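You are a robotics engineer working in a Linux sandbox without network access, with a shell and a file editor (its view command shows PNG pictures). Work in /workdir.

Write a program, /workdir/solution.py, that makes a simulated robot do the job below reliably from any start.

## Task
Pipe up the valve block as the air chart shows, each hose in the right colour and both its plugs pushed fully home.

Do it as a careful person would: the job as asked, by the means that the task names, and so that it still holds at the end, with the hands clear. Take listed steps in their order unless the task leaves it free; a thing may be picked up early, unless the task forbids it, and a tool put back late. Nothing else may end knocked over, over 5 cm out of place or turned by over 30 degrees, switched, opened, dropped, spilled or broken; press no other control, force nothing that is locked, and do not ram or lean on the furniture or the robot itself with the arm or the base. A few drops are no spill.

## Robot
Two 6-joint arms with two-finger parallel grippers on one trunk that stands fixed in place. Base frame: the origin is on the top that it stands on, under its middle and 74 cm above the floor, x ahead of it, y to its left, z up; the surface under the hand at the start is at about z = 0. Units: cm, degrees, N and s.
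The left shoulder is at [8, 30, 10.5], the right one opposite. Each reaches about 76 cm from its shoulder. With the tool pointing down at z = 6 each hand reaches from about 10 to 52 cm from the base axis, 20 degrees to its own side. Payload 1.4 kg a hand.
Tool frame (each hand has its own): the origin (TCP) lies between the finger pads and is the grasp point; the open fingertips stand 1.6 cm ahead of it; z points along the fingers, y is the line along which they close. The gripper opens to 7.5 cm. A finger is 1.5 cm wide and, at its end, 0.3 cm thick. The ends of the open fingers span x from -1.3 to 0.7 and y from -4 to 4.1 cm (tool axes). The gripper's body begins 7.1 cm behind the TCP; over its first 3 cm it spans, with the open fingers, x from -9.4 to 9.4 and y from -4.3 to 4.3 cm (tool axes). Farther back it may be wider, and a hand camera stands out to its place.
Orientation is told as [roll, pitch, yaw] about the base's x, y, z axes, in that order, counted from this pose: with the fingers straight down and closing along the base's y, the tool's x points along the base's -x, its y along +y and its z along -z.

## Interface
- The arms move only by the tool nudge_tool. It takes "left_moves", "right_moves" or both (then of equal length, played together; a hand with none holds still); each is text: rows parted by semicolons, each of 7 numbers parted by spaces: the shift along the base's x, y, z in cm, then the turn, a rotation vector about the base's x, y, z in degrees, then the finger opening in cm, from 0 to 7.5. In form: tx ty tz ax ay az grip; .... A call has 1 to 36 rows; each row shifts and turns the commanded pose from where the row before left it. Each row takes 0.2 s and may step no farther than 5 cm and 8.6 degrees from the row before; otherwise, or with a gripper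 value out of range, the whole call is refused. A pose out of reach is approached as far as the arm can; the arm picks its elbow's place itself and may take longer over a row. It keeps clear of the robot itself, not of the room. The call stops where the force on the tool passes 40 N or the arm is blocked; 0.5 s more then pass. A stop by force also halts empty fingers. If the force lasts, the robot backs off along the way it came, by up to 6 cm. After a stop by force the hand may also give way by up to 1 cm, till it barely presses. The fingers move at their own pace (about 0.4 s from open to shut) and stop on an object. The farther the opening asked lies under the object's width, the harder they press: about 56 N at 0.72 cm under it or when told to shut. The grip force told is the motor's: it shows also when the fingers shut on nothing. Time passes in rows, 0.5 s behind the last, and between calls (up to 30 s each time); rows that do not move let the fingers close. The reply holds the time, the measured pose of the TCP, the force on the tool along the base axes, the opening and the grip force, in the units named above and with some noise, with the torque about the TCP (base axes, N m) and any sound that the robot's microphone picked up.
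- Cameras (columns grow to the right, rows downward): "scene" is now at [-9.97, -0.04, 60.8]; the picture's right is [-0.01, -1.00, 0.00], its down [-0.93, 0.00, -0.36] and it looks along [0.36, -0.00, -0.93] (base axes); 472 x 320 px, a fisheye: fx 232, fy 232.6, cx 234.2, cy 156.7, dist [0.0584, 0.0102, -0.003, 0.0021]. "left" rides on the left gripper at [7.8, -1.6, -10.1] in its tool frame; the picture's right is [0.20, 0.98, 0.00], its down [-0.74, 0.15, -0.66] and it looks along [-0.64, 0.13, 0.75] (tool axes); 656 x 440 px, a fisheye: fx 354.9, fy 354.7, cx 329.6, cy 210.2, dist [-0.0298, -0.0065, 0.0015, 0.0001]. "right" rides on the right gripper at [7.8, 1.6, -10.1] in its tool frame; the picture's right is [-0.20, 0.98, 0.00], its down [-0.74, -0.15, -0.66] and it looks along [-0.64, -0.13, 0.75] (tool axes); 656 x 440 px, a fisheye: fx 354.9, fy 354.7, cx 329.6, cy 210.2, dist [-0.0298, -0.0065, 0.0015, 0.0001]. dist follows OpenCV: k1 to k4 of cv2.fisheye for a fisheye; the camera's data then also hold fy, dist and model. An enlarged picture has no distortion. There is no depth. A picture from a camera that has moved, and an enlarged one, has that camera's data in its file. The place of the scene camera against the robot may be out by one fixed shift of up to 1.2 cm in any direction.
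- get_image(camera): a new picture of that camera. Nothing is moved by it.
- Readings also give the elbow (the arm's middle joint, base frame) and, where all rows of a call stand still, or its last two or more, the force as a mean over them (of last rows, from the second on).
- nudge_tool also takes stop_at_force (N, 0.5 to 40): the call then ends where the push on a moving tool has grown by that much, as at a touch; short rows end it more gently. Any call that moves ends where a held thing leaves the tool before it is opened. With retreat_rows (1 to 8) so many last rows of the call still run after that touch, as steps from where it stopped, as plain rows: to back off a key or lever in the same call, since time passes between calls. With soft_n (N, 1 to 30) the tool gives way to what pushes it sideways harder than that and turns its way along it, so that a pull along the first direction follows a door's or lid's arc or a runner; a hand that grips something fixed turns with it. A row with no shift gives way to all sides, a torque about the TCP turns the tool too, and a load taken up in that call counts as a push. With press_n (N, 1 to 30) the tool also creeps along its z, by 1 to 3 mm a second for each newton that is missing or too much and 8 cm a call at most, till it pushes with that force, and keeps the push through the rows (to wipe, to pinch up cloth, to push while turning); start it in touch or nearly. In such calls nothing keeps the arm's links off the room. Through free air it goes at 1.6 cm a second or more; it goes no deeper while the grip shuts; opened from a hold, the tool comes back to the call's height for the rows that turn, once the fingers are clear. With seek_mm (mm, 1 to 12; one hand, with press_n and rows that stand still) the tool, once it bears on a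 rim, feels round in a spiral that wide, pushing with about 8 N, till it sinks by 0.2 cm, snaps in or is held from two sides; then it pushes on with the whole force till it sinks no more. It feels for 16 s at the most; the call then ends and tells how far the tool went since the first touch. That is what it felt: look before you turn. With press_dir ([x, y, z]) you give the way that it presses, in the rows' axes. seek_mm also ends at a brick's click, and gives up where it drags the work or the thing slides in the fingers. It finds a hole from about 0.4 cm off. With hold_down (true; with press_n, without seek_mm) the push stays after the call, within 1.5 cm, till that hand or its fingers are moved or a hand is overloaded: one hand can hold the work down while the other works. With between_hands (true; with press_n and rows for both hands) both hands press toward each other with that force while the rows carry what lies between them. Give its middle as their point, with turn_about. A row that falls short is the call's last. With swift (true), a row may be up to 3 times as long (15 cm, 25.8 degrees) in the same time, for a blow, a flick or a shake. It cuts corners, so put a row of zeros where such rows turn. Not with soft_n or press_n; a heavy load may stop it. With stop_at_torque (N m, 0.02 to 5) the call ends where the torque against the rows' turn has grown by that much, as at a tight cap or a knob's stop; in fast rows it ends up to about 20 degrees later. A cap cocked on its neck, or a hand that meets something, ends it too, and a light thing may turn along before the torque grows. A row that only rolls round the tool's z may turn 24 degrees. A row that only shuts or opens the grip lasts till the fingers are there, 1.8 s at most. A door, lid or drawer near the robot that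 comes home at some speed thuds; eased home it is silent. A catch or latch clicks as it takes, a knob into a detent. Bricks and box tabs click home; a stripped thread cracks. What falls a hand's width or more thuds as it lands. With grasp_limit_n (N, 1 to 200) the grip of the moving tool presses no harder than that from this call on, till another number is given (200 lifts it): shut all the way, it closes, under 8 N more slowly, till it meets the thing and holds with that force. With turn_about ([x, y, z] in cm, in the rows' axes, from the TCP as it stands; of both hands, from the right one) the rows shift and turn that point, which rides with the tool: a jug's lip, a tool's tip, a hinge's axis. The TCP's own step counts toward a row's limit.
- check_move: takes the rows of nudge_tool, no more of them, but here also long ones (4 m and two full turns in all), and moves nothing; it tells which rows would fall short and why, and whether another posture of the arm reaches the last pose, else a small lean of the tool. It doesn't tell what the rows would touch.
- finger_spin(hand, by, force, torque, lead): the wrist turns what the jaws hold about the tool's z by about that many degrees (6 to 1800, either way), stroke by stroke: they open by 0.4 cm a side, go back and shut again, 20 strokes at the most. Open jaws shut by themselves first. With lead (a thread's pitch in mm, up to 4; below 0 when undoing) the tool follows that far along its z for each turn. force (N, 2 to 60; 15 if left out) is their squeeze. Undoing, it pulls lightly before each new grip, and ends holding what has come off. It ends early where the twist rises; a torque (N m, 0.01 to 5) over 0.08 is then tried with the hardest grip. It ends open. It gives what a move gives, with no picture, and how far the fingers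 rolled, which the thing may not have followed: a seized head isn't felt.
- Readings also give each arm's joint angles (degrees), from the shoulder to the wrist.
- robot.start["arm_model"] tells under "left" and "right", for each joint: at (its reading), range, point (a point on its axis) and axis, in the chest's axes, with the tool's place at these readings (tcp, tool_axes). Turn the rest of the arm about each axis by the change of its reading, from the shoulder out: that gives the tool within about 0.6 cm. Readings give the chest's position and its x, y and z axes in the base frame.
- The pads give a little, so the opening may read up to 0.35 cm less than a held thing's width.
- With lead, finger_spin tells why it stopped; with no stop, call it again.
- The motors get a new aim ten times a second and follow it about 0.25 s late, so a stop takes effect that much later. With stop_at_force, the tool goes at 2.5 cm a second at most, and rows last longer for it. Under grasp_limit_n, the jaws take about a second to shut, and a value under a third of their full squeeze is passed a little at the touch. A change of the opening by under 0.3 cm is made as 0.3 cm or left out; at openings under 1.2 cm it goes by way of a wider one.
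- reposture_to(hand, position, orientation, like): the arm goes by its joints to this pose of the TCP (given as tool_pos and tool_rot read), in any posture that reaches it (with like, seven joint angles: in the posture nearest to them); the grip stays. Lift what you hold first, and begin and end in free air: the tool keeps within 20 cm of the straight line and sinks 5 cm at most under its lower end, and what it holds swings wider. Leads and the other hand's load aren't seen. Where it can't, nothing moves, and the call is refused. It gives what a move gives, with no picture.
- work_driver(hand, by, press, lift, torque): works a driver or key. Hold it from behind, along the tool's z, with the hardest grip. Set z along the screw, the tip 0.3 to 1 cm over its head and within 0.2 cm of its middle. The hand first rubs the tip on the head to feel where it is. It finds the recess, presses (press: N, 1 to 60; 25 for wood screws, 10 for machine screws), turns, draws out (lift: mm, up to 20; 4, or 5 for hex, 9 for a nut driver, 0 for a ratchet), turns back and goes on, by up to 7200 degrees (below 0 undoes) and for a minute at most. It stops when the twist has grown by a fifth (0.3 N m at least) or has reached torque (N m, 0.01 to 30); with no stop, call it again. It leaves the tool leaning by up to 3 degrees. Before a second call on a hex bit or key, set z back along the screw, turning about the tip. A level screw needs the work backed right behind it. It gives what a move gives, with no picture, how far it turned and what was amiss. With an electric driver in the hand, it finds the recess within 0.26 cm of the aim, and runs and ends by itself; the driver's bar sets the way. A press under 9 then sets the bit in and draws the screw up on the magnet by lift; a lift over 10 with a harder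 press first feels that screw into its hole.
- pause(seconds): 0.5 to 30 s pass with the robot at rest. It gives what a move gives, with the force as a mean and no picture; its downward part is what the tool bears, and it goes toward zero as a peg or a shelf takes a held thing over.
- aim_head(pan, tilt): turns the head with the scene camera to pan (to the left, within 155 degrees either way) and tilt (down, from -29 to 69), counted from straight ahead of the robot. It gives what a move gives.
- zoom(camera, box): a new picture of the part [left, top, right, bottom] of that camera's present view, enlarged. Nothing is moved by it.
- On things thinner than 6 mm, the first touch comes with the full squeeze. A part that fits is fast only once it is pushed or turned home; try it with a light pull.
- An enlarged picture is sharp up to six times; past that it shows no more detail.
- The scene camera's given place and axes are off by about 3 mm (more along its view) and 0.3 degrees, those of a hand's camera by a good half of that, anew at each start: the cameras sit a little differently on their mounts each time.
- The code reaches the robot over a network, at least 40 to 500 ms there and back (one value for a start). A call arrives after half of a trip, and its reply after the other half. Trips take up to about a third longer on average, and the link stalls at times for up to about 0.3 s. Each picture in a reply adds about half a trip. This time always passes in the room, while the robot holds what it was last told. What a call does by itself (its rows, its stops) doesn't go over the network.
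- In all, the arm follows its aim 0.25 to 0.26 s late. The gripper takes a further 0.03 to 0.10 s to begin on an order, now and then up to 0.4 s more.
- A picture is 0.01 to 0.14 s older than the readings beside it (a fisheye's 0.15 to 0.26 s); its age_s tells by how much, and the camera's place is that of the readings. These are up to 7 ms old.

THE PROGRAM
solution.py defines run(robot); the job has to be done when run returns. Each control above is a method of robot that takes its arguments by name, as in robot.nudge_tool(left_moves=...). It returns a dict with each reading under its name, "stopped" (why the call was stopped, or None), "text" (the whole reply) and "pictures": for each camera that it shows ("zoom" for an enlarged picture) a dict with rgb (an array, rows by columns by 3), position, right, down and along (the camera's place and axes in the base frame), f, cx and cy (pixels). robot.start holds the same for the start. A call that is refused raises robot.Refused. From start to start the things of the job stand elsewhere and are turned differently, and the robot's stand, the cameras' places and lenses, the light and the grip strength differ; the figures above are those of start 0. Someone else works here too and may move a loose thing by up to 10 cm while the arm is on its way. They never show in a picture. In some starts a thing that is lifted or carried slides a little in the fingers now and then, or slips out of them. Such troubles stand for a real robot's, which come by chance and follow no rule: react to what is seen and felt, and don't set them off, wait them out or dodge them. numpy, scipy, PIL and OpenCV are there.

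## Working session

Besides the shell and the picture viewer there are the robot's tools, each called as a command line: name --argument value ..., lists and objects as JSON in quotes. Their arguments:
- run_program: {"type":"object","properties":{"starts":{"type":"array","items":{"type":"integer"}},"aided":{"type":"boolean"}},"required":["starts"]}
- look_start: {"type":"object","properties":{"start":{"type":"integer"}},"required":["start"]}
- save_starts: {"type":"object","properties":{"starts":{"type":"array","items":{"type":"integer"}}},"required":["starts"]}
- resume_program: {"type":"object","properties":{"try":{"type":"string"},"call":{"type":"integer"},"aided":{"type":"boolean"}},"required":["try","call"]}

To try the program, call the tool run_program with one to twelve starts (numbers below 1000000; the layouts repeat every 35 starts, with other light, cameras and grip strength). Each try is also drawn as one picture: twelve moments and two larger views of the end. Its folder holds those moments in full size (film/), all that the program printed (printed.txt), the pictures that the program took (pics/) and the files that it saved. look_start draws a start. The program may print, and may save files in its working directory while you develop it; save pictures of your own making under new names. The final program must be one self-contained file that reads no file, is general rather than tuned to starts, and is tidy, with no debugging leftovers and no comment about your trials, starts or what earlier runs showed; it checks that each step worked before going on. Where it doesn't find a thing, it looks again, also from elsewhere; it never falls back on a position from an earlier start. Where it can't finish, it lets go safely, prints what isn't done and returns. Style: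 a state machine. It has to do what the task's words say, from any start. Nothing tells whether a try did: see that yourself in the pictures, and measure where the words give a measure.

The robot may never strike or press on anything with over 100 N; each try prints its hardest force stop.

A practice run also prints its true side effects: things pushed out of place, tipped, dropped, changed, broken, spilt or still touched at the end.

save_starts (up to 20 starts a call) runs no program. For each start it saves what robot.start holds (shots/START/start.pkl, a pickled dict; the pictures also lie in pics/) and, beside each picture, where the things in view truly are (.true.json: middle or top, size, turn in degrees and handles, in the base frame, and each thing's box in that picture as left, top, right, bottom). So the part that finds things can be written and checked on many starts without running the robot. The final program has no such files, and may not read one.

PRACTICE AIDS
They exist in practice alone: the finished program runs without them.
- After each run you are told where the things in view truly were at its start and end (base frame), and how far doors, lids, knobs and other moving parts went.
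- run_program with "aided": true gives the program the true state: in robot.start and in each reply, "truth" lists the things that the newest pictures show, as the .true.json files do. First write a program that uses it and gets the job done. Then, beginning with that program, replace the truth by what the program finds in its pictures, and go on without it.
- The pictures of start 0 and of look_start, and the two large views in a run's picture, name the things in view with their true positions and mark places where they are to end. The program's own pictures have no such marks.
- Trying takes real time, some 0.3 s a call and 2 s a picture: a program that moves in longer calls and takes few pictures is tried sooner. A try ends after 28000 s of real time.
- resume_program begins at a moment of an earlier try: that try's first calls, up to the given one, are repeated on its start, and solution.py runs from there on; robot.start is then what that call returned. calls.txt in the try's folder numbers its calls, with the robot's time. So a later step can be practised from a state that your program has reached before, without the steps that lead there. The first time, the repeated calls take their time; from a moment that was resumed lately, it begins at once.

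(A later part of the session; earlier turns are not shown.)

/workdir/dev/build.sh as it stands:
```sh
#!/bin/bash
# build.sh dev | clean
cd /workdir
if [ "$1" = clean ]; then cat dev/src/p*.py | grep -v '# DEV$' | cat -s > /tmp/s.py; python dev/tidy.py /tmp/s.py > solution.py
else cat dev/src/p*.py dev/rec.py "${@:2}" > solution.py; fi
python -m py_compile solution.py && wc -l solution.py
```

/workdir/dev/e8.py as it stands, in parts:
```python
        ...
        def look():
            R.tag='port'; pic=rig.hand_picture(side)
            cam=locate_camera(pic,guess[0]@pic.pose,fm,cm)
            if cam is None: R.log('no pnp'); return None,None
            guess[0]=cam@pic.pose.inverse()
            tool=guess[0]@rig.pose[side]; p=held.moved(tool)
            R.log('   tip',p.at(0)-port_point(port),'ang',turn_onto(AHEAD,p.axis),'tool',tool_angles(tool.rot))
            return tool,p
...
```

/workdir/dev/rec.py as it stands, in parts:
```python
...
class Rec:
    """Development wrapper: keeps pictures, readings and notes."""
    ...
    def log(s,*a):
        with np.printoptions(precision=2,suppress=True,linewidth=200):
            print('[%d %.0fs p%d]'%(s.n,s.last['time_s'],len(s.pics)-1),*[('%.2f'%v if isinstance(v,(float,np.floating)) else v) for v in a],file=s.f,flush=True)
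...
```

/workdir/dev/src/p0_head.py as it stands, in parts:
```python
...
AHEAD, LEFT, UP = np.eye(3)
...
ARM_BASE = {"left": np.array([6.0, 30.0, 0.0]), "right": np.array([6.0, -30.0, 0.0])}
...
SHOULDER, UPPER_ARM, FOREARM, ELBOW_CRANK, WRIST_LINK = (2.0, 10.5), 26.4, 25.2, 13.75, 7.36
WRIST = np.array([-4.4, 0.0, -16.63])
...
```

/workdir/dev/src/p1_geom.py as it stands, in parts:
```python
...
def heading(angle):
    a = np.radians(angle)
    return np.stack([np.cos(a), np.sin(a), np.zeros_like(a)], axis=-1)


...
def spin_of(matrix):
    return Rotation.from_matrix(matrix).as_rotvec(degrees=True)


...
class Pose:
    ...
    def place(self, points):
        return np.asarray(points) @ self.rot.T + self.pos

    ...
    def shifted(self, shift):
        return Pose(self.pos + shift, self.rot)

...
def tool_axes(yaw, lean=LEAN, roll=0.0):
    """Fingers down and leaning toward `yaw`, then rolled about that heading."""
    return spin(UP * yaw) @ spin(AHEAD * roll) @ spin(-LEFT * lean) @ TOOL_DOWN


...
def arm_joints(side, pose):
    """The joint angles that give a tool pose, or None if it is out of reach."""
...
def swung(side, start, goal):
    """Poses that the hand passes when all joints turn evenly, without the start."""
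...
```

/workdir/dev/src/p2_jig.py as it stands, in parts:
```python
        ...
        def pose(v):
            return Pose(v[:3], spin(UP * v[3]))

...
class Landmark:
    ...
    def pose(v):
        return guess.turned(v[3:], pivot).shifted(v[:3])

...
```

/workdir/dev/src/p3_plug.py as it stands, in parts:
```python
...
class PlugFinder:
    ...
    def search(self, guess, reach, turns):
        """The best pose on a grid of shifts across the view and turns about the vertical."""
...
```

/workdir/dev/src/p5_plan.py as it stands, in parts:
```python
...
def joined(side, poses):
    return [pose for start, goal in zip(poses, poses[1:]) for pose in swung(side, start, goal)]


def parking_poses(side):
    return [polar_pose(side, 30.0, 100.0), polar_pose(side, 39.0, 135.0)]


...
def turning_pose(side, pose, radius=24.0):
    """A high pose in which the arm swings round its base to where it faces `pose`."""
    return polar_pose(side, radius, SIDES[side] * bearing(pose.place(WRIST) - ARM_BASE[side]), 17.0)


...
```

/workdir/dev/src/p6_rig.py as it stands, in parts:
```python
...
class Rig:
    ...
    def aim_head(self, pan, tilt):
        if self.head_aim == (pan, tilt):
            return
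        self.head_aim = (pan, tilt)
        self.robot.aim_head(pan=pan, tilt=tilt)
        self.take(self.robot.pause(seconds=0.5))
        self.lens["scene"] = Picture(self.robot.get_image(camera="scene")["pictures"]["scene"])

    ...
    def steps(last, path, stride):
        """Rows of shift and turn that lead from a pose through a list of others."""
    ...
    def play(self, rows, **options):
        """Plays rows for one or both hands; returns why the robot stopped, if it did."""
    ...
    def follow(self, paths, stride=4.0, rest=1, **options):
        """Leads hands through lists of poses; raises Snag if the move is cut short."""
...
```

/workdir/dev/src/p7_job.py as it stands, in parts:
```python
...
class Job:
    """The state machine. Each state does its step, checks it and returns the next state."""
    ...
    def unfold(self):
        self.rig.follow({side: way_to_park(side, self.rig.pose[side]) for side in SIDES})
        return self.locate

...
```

View /workdir/pics/m.png

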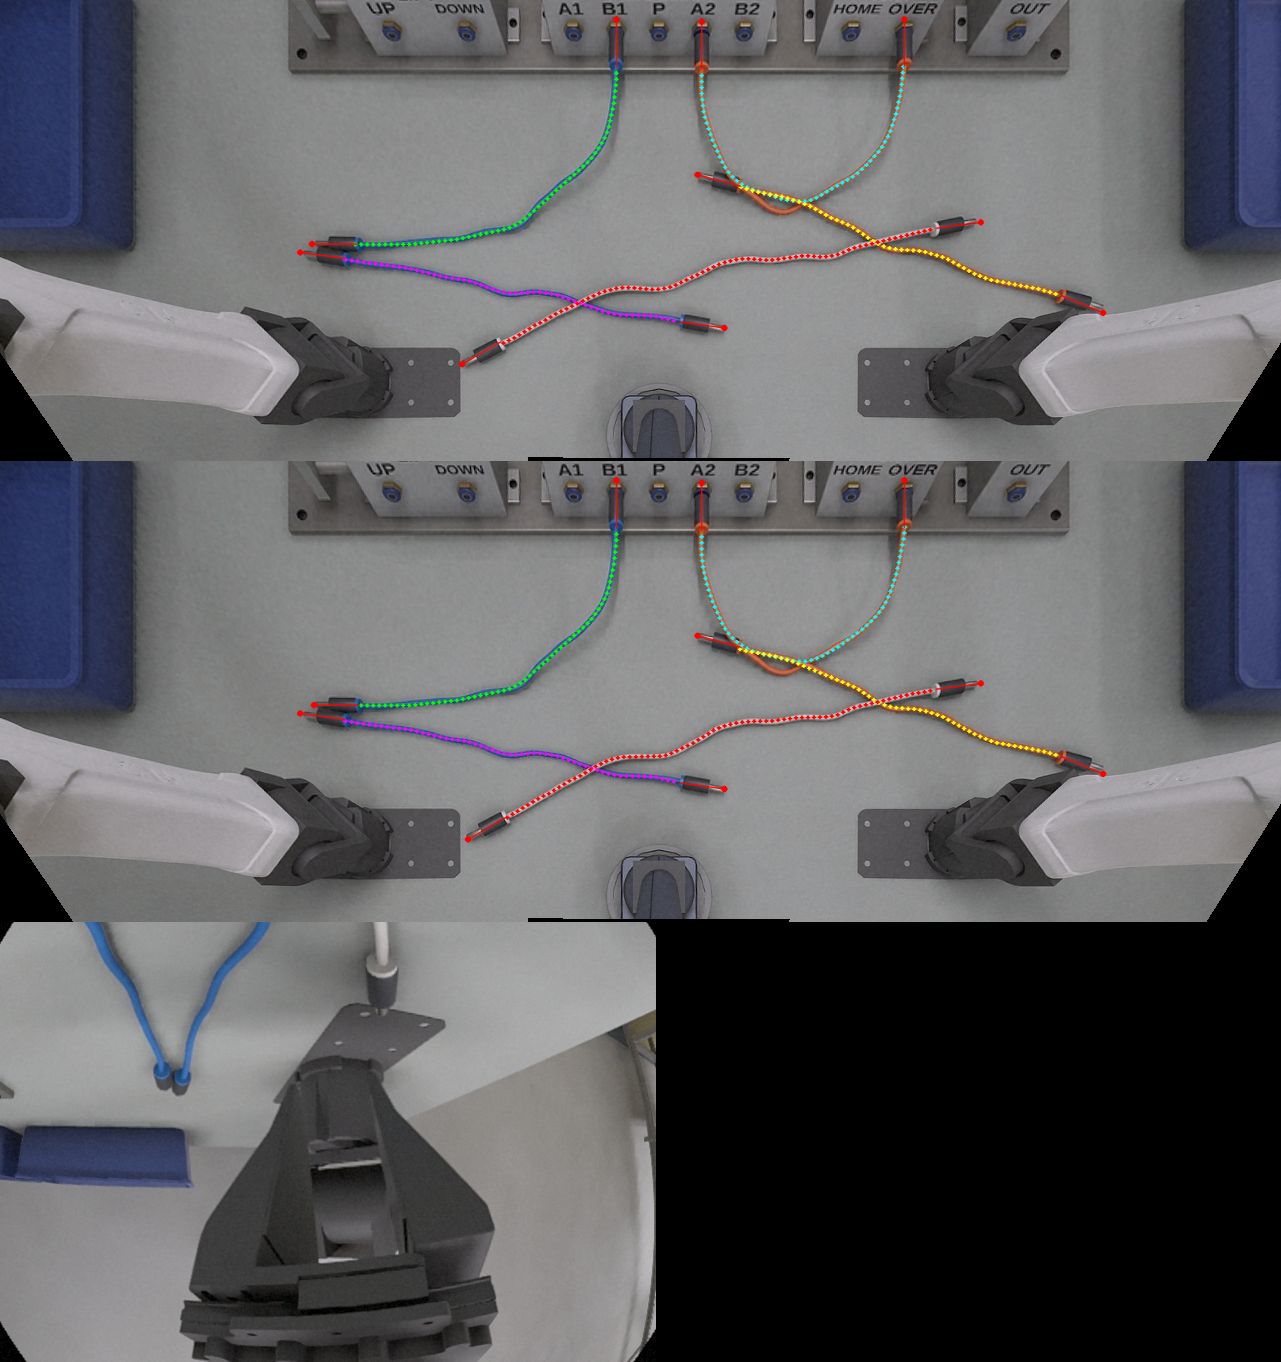

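```bash
cd /workdir/dev; cat > probe15.py <<'E'

def run(robot):
    robot = Rec(robot); job = Job(robot); rig = job.rig
    job.unfold(); rig.aim_head(20, 60)
    side='right'
    low=Pose(np.array([10.0,14.6,3.0]),tool_axes(116,35.5)); look=Pose(np.array([12.45,15.88,6.5]),tool_axes(118,37))
    t=turning_pose(side,look)
    rig.grip[side]=1.2
    rig.follow({side:joined(side,[rig.pose[side],parking_poses(side)[0],t,look.shifted(4*UP)])+[look,low]})
    for k in range(7):
        s=rig.play({side:[np.array([0,0,1.0,0,0,0])]+[np.zeros(6)]*2},stop_at_force=12)
        print(k,rig.pose[side].pos,s,rig.reading['text'][:1500] if s else '')
        if s: break
    robot.get_image(camera='scene'); robot.get_image(camera='right'); robot.get_image(camera='left')
    rig.follow({side:[low]})
    s=rig.play({side:rig.steps(rig.pose[side],[low.shifted(5.5*UP)],2.0)+[np.zeros(6)]*2},stop_at_force=12)
    print('fast',rig.pose[side].pos,s)
    rig.follow({side:[look,look.shifted(4*UP)]+swung(side,look.shifted(4*UP),t)})
    for az,z,lean in ((80,8,25),(60,2,38),(80,14,8)):
        for r in np.arange(48,66,0.5):
            p=Pose(ARM_BASE[side]+r*heading(az)+z*UP,tool_axes(az,lean)); h=rig.pose[side]
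            rep=robot.check_move(right_moves=' '.join('%.3f'%v for v in (*(p.pos-h.pos),*spin_of(p.rot@h.rot.T),2)))
            w=p.place(WRIST); f=p.rot[:,2]; k=w-WRIST_LINK*f-ARM_BASE[side]; span=np.hypot(k@heading(az)-2,k[2]-10.5)
            if span>48.5: print(az,z,lean,r,round(span,2),arm_joints(side,p),rep['text'][:160].replace('\n',' '))
            if span>52: break
E
./build.sh dev dev/probe15.py
```

```text
1784 solution.py
```

run_program --starts '[1]' --aided true

```text
start 1: the program ran to its end; ended at 60 s after 70 calls; force stops 0; side effects: none; picture: runs/015_start1/film.png
truly, at the start (base frame, cm): blue air hose middle [25.9, 22.4, 0.3]; blue hose plug middle [20.5, 40.6, 0.7], turned -165.0 degrees; blue hose plug middle [31.4, 4.1, 0.7], turned 17.0 degrees; blue air hose middle [15.1, 14.4, 0.3]; blue hose plug middle [18.4, 33.2, 0.7], turned 171.0 degrees; blue hose plug middle [11.6, -4.3, 0.7], turned 169.0 degrees; orange air hose middle [25.5, -16.0, 0.3]; orange hose plug middle [22.4, 2.8, 0.7], turned -174.0 degrees; orange hose plug middle [29.1, -34.7, 0.7], turned 10.0 degrees; orange air hose middle [19.6, -24.1, 0.4]; orange hose plug middle [26.4, -6.3, 0.7], turned -119.0 degrees; white air hose middle [16.5, -5.4, 0.6]; white hose plug middle [8.8, 17.6, 0.7], turned 26.0 degrees; white hose plug middle [21.6, -29.4, 0.7], turned -156.0 degrees; blue stock tote middle [32.0, 60.0, 3.8], turned -90.0 degrees; blue stock tote middle [62.0, 60.0, 3.8], turned -90.0 degrees
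truly, at the end (base frame, cm): blue air hose middle [25.9, 22.4, 0.3]; blue hose plug middle [31.4, 4.1, 0.7], turned 17.0 degrees; blue air hose middle [15.1, 14.4, 0.3]; blue hose plug middle [18.4, 33.2, 0.7], turned 171.0 degrees; blue hose plug middle [11.6, -4.3, 0.7], turned 169.0 degrees; orange air hose middle [25.5, -16.0, 0.3]; orange hose plug middle [22.4, 2.8, 0.7], turned -174.0 degrees; orange air hose middle [19.6, -24.1, 0.4]; orange hose plug middle [26.4, -6.3, 0.7], turned -122.0 degrees; white air hose middle [16.3, -5.4, 0.6]; white hose plug middle [8.8, 17.8, 0.7], turned 26.0 degrees; white hose plug middle [21.6, -29.4, 0.7], turned -156.0 degrees
5.01  8.26] None
80 8 25 52.0 48.66 [8.00000000e+01 4.53398340e+01 5.26132376e+01 5.70469284e+01
 9.00000000e+01 8.79917178e-19] every row is in reach
80 8 25 52.5 49.11 [8.00000000e+01 4.71193522e+01 4.94788888e+01 5.84017591e+01
 9.00000000e+01 8.79917178e-19] every row is in reach
80 8 25 53.0 49.57 [8.00000000e+01 4.90409541e+01 4.60450198e+01 5.99140261e+01
 9.00000000e+01 8.79917178e-19] every row is in reach
80 8 25 53.5 50.02 [8.00000000e+01 5.11575357e+01 4.22036131e+01 6.16388512e+01
 9.00000000e+01 8.79917178e-19] every row is in reach
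80 8 25 54.0 50.47 [8.00000000e+01 5.35642746e+01 3.77600959e+01 6.36756295e+01
 9.00000000e+01 8.79917178e-19] every row is in reach
80 8 25 54.5 50.93 [8.00000000e+01 5.64702583e+01 3.22867038e+01 6.62430379e+01
 9.00000000e+01 8.79917178e-19] every row is in reach
80 8 25 55.0 51.38 None every row is in reach
80 8 25 55.5 51.84 None right hand would fall short: row 1 (row 1: the arm can't take that pose from this posture; short by 0.3 cm and 0.0 degrees; another posture of the arm reaches t
80 8 25 56.0 52.3 None right hand would fall short: row 1 (row 1: the arm can't take that pose from this posture; short by 0.8 cm and 0.0 degrees; no clear posture reaches the last po
60 2 38 60.0 48.5 [6.00000000e+01 5.48435655e+01 5.36595156e+01 3.34969189e+01
 9.00000000e+01 4.49777795e-18] every row is in reach
60 2 38 60.5 48.99 [6.00000000e+01 5.65911074e+01 5.03956054e+01 3.50132872e+01
 9.00000000e+01 4.49777795e-18] every row is in reach
60 2 38 61.0 49.47 [6.00000000e+01 5.84881589e+01 4.68202177e+01 3.66916234e+01
 9.00000000e+01 4.49777795e-18] every row is in reach
60 2 38 61.5 49.95 [6.00000000e+01 6.05908448e+01 4.28186652e+01 3.85904899e+01
 9.00000000e+01 4.49777795e-18] every row is in reach
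60 2 38 62.0 50.43 [6.00000000e+01 6.30011109e+01 3.81824639e+01 4.08164252e+01
 9.00000000e+01 4.49777795e-18] every row is in reach
60 2 38 62.5 50.92 [6.00000000e+01 6.59468527e+01 3.24452932e+01 4.36078540e+01
 9.00000000e+01 4.49777795e-18] every row is in reach
60 2 38 63.0 51.4 None every row is in reach
60 2 38 63.5 51.88 None every row is in reach
60 2 38 64.0 52.37 None right hand would fall short: row 1 (row 1: the arm is stretched; short by 0.9 cm and 0.0 degrees; no clear posture reaches the last pose from here; it does with
80 14 8 48.0 54.66 None right hand would fall short: row 1 (row 1: joint 4 at its end (1 is at the shoulder); short by 3.6 cm and 3.0 degrees; no clear posture reaches the last pose fr
```

```bash
cd /workdir/runs/015_start1; head -9 printed.txt | cut -c1-400; cat log.txt | cut -c1-170 | tail -14; ls pics
```

```text
0 [ 9.86 14.6   3.71] None 
1 [ 9.85 14.55  4.71] None 
2 [ 9.87 14.58  5.67] None 
3 [ 9.89 14.58  6.74] None 
4 [ 9.91 14.6   7.73] None 
5 [ 9.9  14.54  8.72] None 
6 [ 9.9  14.57  9.7 ] None 
fast [10.   15.01  8.26] None
80 8 25 52.0 48.66 [8.00000000e+01 4.53398340e+01 5.26132376e+01 5.70469284e+01
[1 8s p-1]    . left n 35 [-21.35, 57.43, 19.0] [0.0, -29.9, 134.6] F [1.2, -1.2, -0.4] w 7.51  
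[1 8s p-1]    . right n 35 [-21.53, -57.45, 19.06] [0.0, -29.9, -134.4] F [1.1, 1.2, -1.0] w 7.51  
[5 19s p0]    . right n 36 [26.17, -14.56, 17.64] [0.0, -30.5, 37.8] F [0.5, 0.1, 1.8] w 1.19  
[6 24s p0]    . right n 23 [9.81, 14.25, 2.81] [0.3, -35.1, 116.1] F [1.5, 2.2, 0.3] w 1.19  
[7 26s p0]    . right n 3 [9.86, 14.6, 3.71] [-0.3, -35.9, 116.4] F [0.54, -0.03, -1.13] w 1.19 {'stop_at_force': 12} 
[8 28s p0]    . right n 3 [9.85, 14.55, 4.71] [-0.3, -35.9, 116.4] F [0.48, 0.12, -1.62] w 1.19 {'stop_at_force': 12} 
[9 29s p0]    . right n 3 [9.87, 14.58, 5.67] [-0.3, -35.9, 116.4] F [0.29, -0.05, -1.32] w 1.19 {'stop_at_force': 12} 
[10 31s p0]    . right n 3 [9.89, 14.58, 6.74] [-0.4, -35.9, 116.4] F [0.22, 0.0, -1.35] w 1.19 {'stop_at_force': 12} 
[11 32s p0]    . right n 3 [9.91, 14.6, 7.73] [-0.4, -35.9, 116.4] F [0.42, 0.35, -1.48] w 1.19 {'stop_at_force': 12} 
[12 34s p0]    . right n 3 [9.9, 14.54, 8.72] [-0.3, -35.8, 116.3] F [-0.07, 0.28, -1.19] w 1.19 {'stop_at_force': 12} 
[13 36s p0]    . right n 3 [9.9, 14.57, 9.7] [-0.4, -35.9, 116.4] F [-0.09, 0.0, -1.56] w 1.19 {'stop_at_force': 12} 
[17 38s p3]    . right n 3 [10.03, 14.18, 3.33] [0.6, -34.7, 115.5] F [-0.1, 0.4, 1.8] w 1.19  
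[18 42s p3]    . right n 5 [10.0, 15.01, 8.26] [-0.6, -36.0, 116.3] F [0.39, -0.03, -1.17] w 1.19 {'stop_at_force': 12} 
[19 45s p3]    . right n 13 [11.52, -6.47, 17.16] [0.1, -30.6, 77.1] F [0.8, 0.9, 0.2] w 1.19  
000_left.json
000_left.png
000_right.json
000_right.png
000_scene.json
000_scene.png
005_scene.json
005_scene.png
018_scene.json
018_scene.png
019_right.json
019_right.png
020_left.json
020_left.png
```

```bash
cd /workdir/dev; cat > depths.py <<'E'
import re,glob,sys,numpy as np,collections
PY=np.array([25.0,18,8,4,0,-4,-8,-18,-23,-33.5])
for d in sorted(glob.glob('/workdir/runs/'+sys.argv[1])):
    L=open(d+'/log.txt').read().split('\n'); cur={}; D=collections.defaultdict(list); jy=None
    for l in L:
        if ' jig [' in l: jy=float(re.search(r'jig \[\s*\S+\s+(\S+)',l).group(1))
        m=re.search(r'\] port (\d) (\S+) bore (\S+) collar (\S+)',l)
        if m: cur[int(m.group(1))]=m.groups()[1:]
        if 'TRUE' in l:
            T=[[float(v) for v in t.split(',')] for t in re.findall(r'\(([^)]*)\)',l)]
            for p,(dep,b,c) in cur.items():
                t=[t for t in T if t[2]>4 and abs(t[1]-jy-PY[p])<1.5]
                if t: D[p].append((dep,t[0][0]))
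            cur={}
    out=[]
    for p in sorted(D):
        h=[float(a) for a,x in D[p] if x>=36.8 and a!='None']; o=sorted(set((x,a) for a,x in D[p] if x<36.8 or a=='None'))
        out.append('%d:%s%s'%(p,'%.2f-%.2f'%(min(h),max(h)) if h else '',' '+str([(x,a) for x,a in o[:3]]).replace("'",'').replace(' ','') if o else ''))
    print(d[18:],' | '.join(out))
E
python depths.py '014*'
```

```text
start1 0: [(36.6,1.40),(36.6,1.42)] | 1:1.64-1.64 | 2:1.62-1.64 | 3:1.64-1.66 | 4:1.60-1.66 | 5:1.62-1.62 [(36.6,1.34),(36.6,1.36)] | 8:1.62-1.64 | 9: [(36.6,1.36)]
start10 0:1.60-1.62 [(36.5,1.32)] | 1:1.64-1.66 | 2:1.58-1.60 | 3:1.64-1.66 | 4:1.60-1.64 | 5: [(36.7,1.48),(36.7,1.50),(36.7,1.52)] | 6:1.62-1.64 | 7:1.64-1.66 | 8:1.62-1.64 | 9: [(36.5,1.28)]
start11 0:1.62-1.62 [(36.0,0.62),(36.1,0.80),(36.2,0.84)] | 2:1.62-1.62 | 3:1.60-1.62 | 4:1.62-1.62 | 5: [(36.7,1.42),(36.7,1.44)] | 6:1.62-1.64 | 7:1.58-1.58 | 8:1.64-1.64 | 9:1.56-1.60 [(36.5,1.34)]
start3 0:1.58-1.60 [(36.5,1.28)] | 1:1.60-1.60 | 2:1.60-1.60 | 3:1.60-1.62 | 5:1.62-1.64 [(36.6,1.30)]
start4 0: [(36.6,1.40),(36.6,1.42),(36.6,1.44)] | 1:1.66-1.68 | 2:1.64-1.64 | 3:1.60-1.66 | 4:1.64-1.66 | 5:1.60-1.64 [(36.5,1.24)] | 6:1.64-1.64 | 7:1.66-1.68 | 8:1.66-1.66
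start5 0:1.58-1.60 [(36.5,1.28)] | 1:1.64-1.66 | 2:1.64-1.66 | 3:1.66-1.66 | 4:1.62-1.64 | 5: [(36.6,1.36),(36.6,1.38)] | 6:1.62-1.64 | 8:1.64-1.64 | 9:1.56-1.58 [(36.5,1.26)]
start6 0:1.56-1.58 [(36.1,0.78)] | 1:1.64-1.66 | 2:1.62-1.64 | 3:1.64-1.64 | 4:1.62-1.62 | 5:1.60-1.64 [(36.6,1.34),(36.6,1.36),(36.6,1.38)] | 6:1.60-1.62 | 7:1.60-1.64 | 8:1.60-1.62
start7 0:1.68-1.70 [(36.5,1.34)] | 1:1.66-1.68 | 2:1.64-1.66 | 3:1.64-1.64 | 4:1.56-1.62 | 5: [(36.7,1.46),(36.7,1.48)] | 8:1.54-1.66 | 9: [(35.9,None),(36.0,0.90)]
start8 1:1.64-1.64 | 2:1.64-1.64 | 4:1.62-1.62 | 5: [(36.6,1.36),(36.6,1.38),(36.6,1.40)] | 8:1.60-1.64
start9 0: [(36.7,1.50)] | 1:1.68-1.68 | 3:1.66-1.68 | 4:1.66-1.66 | 6:1.66-1.68 | 7:1.58-1.62
```

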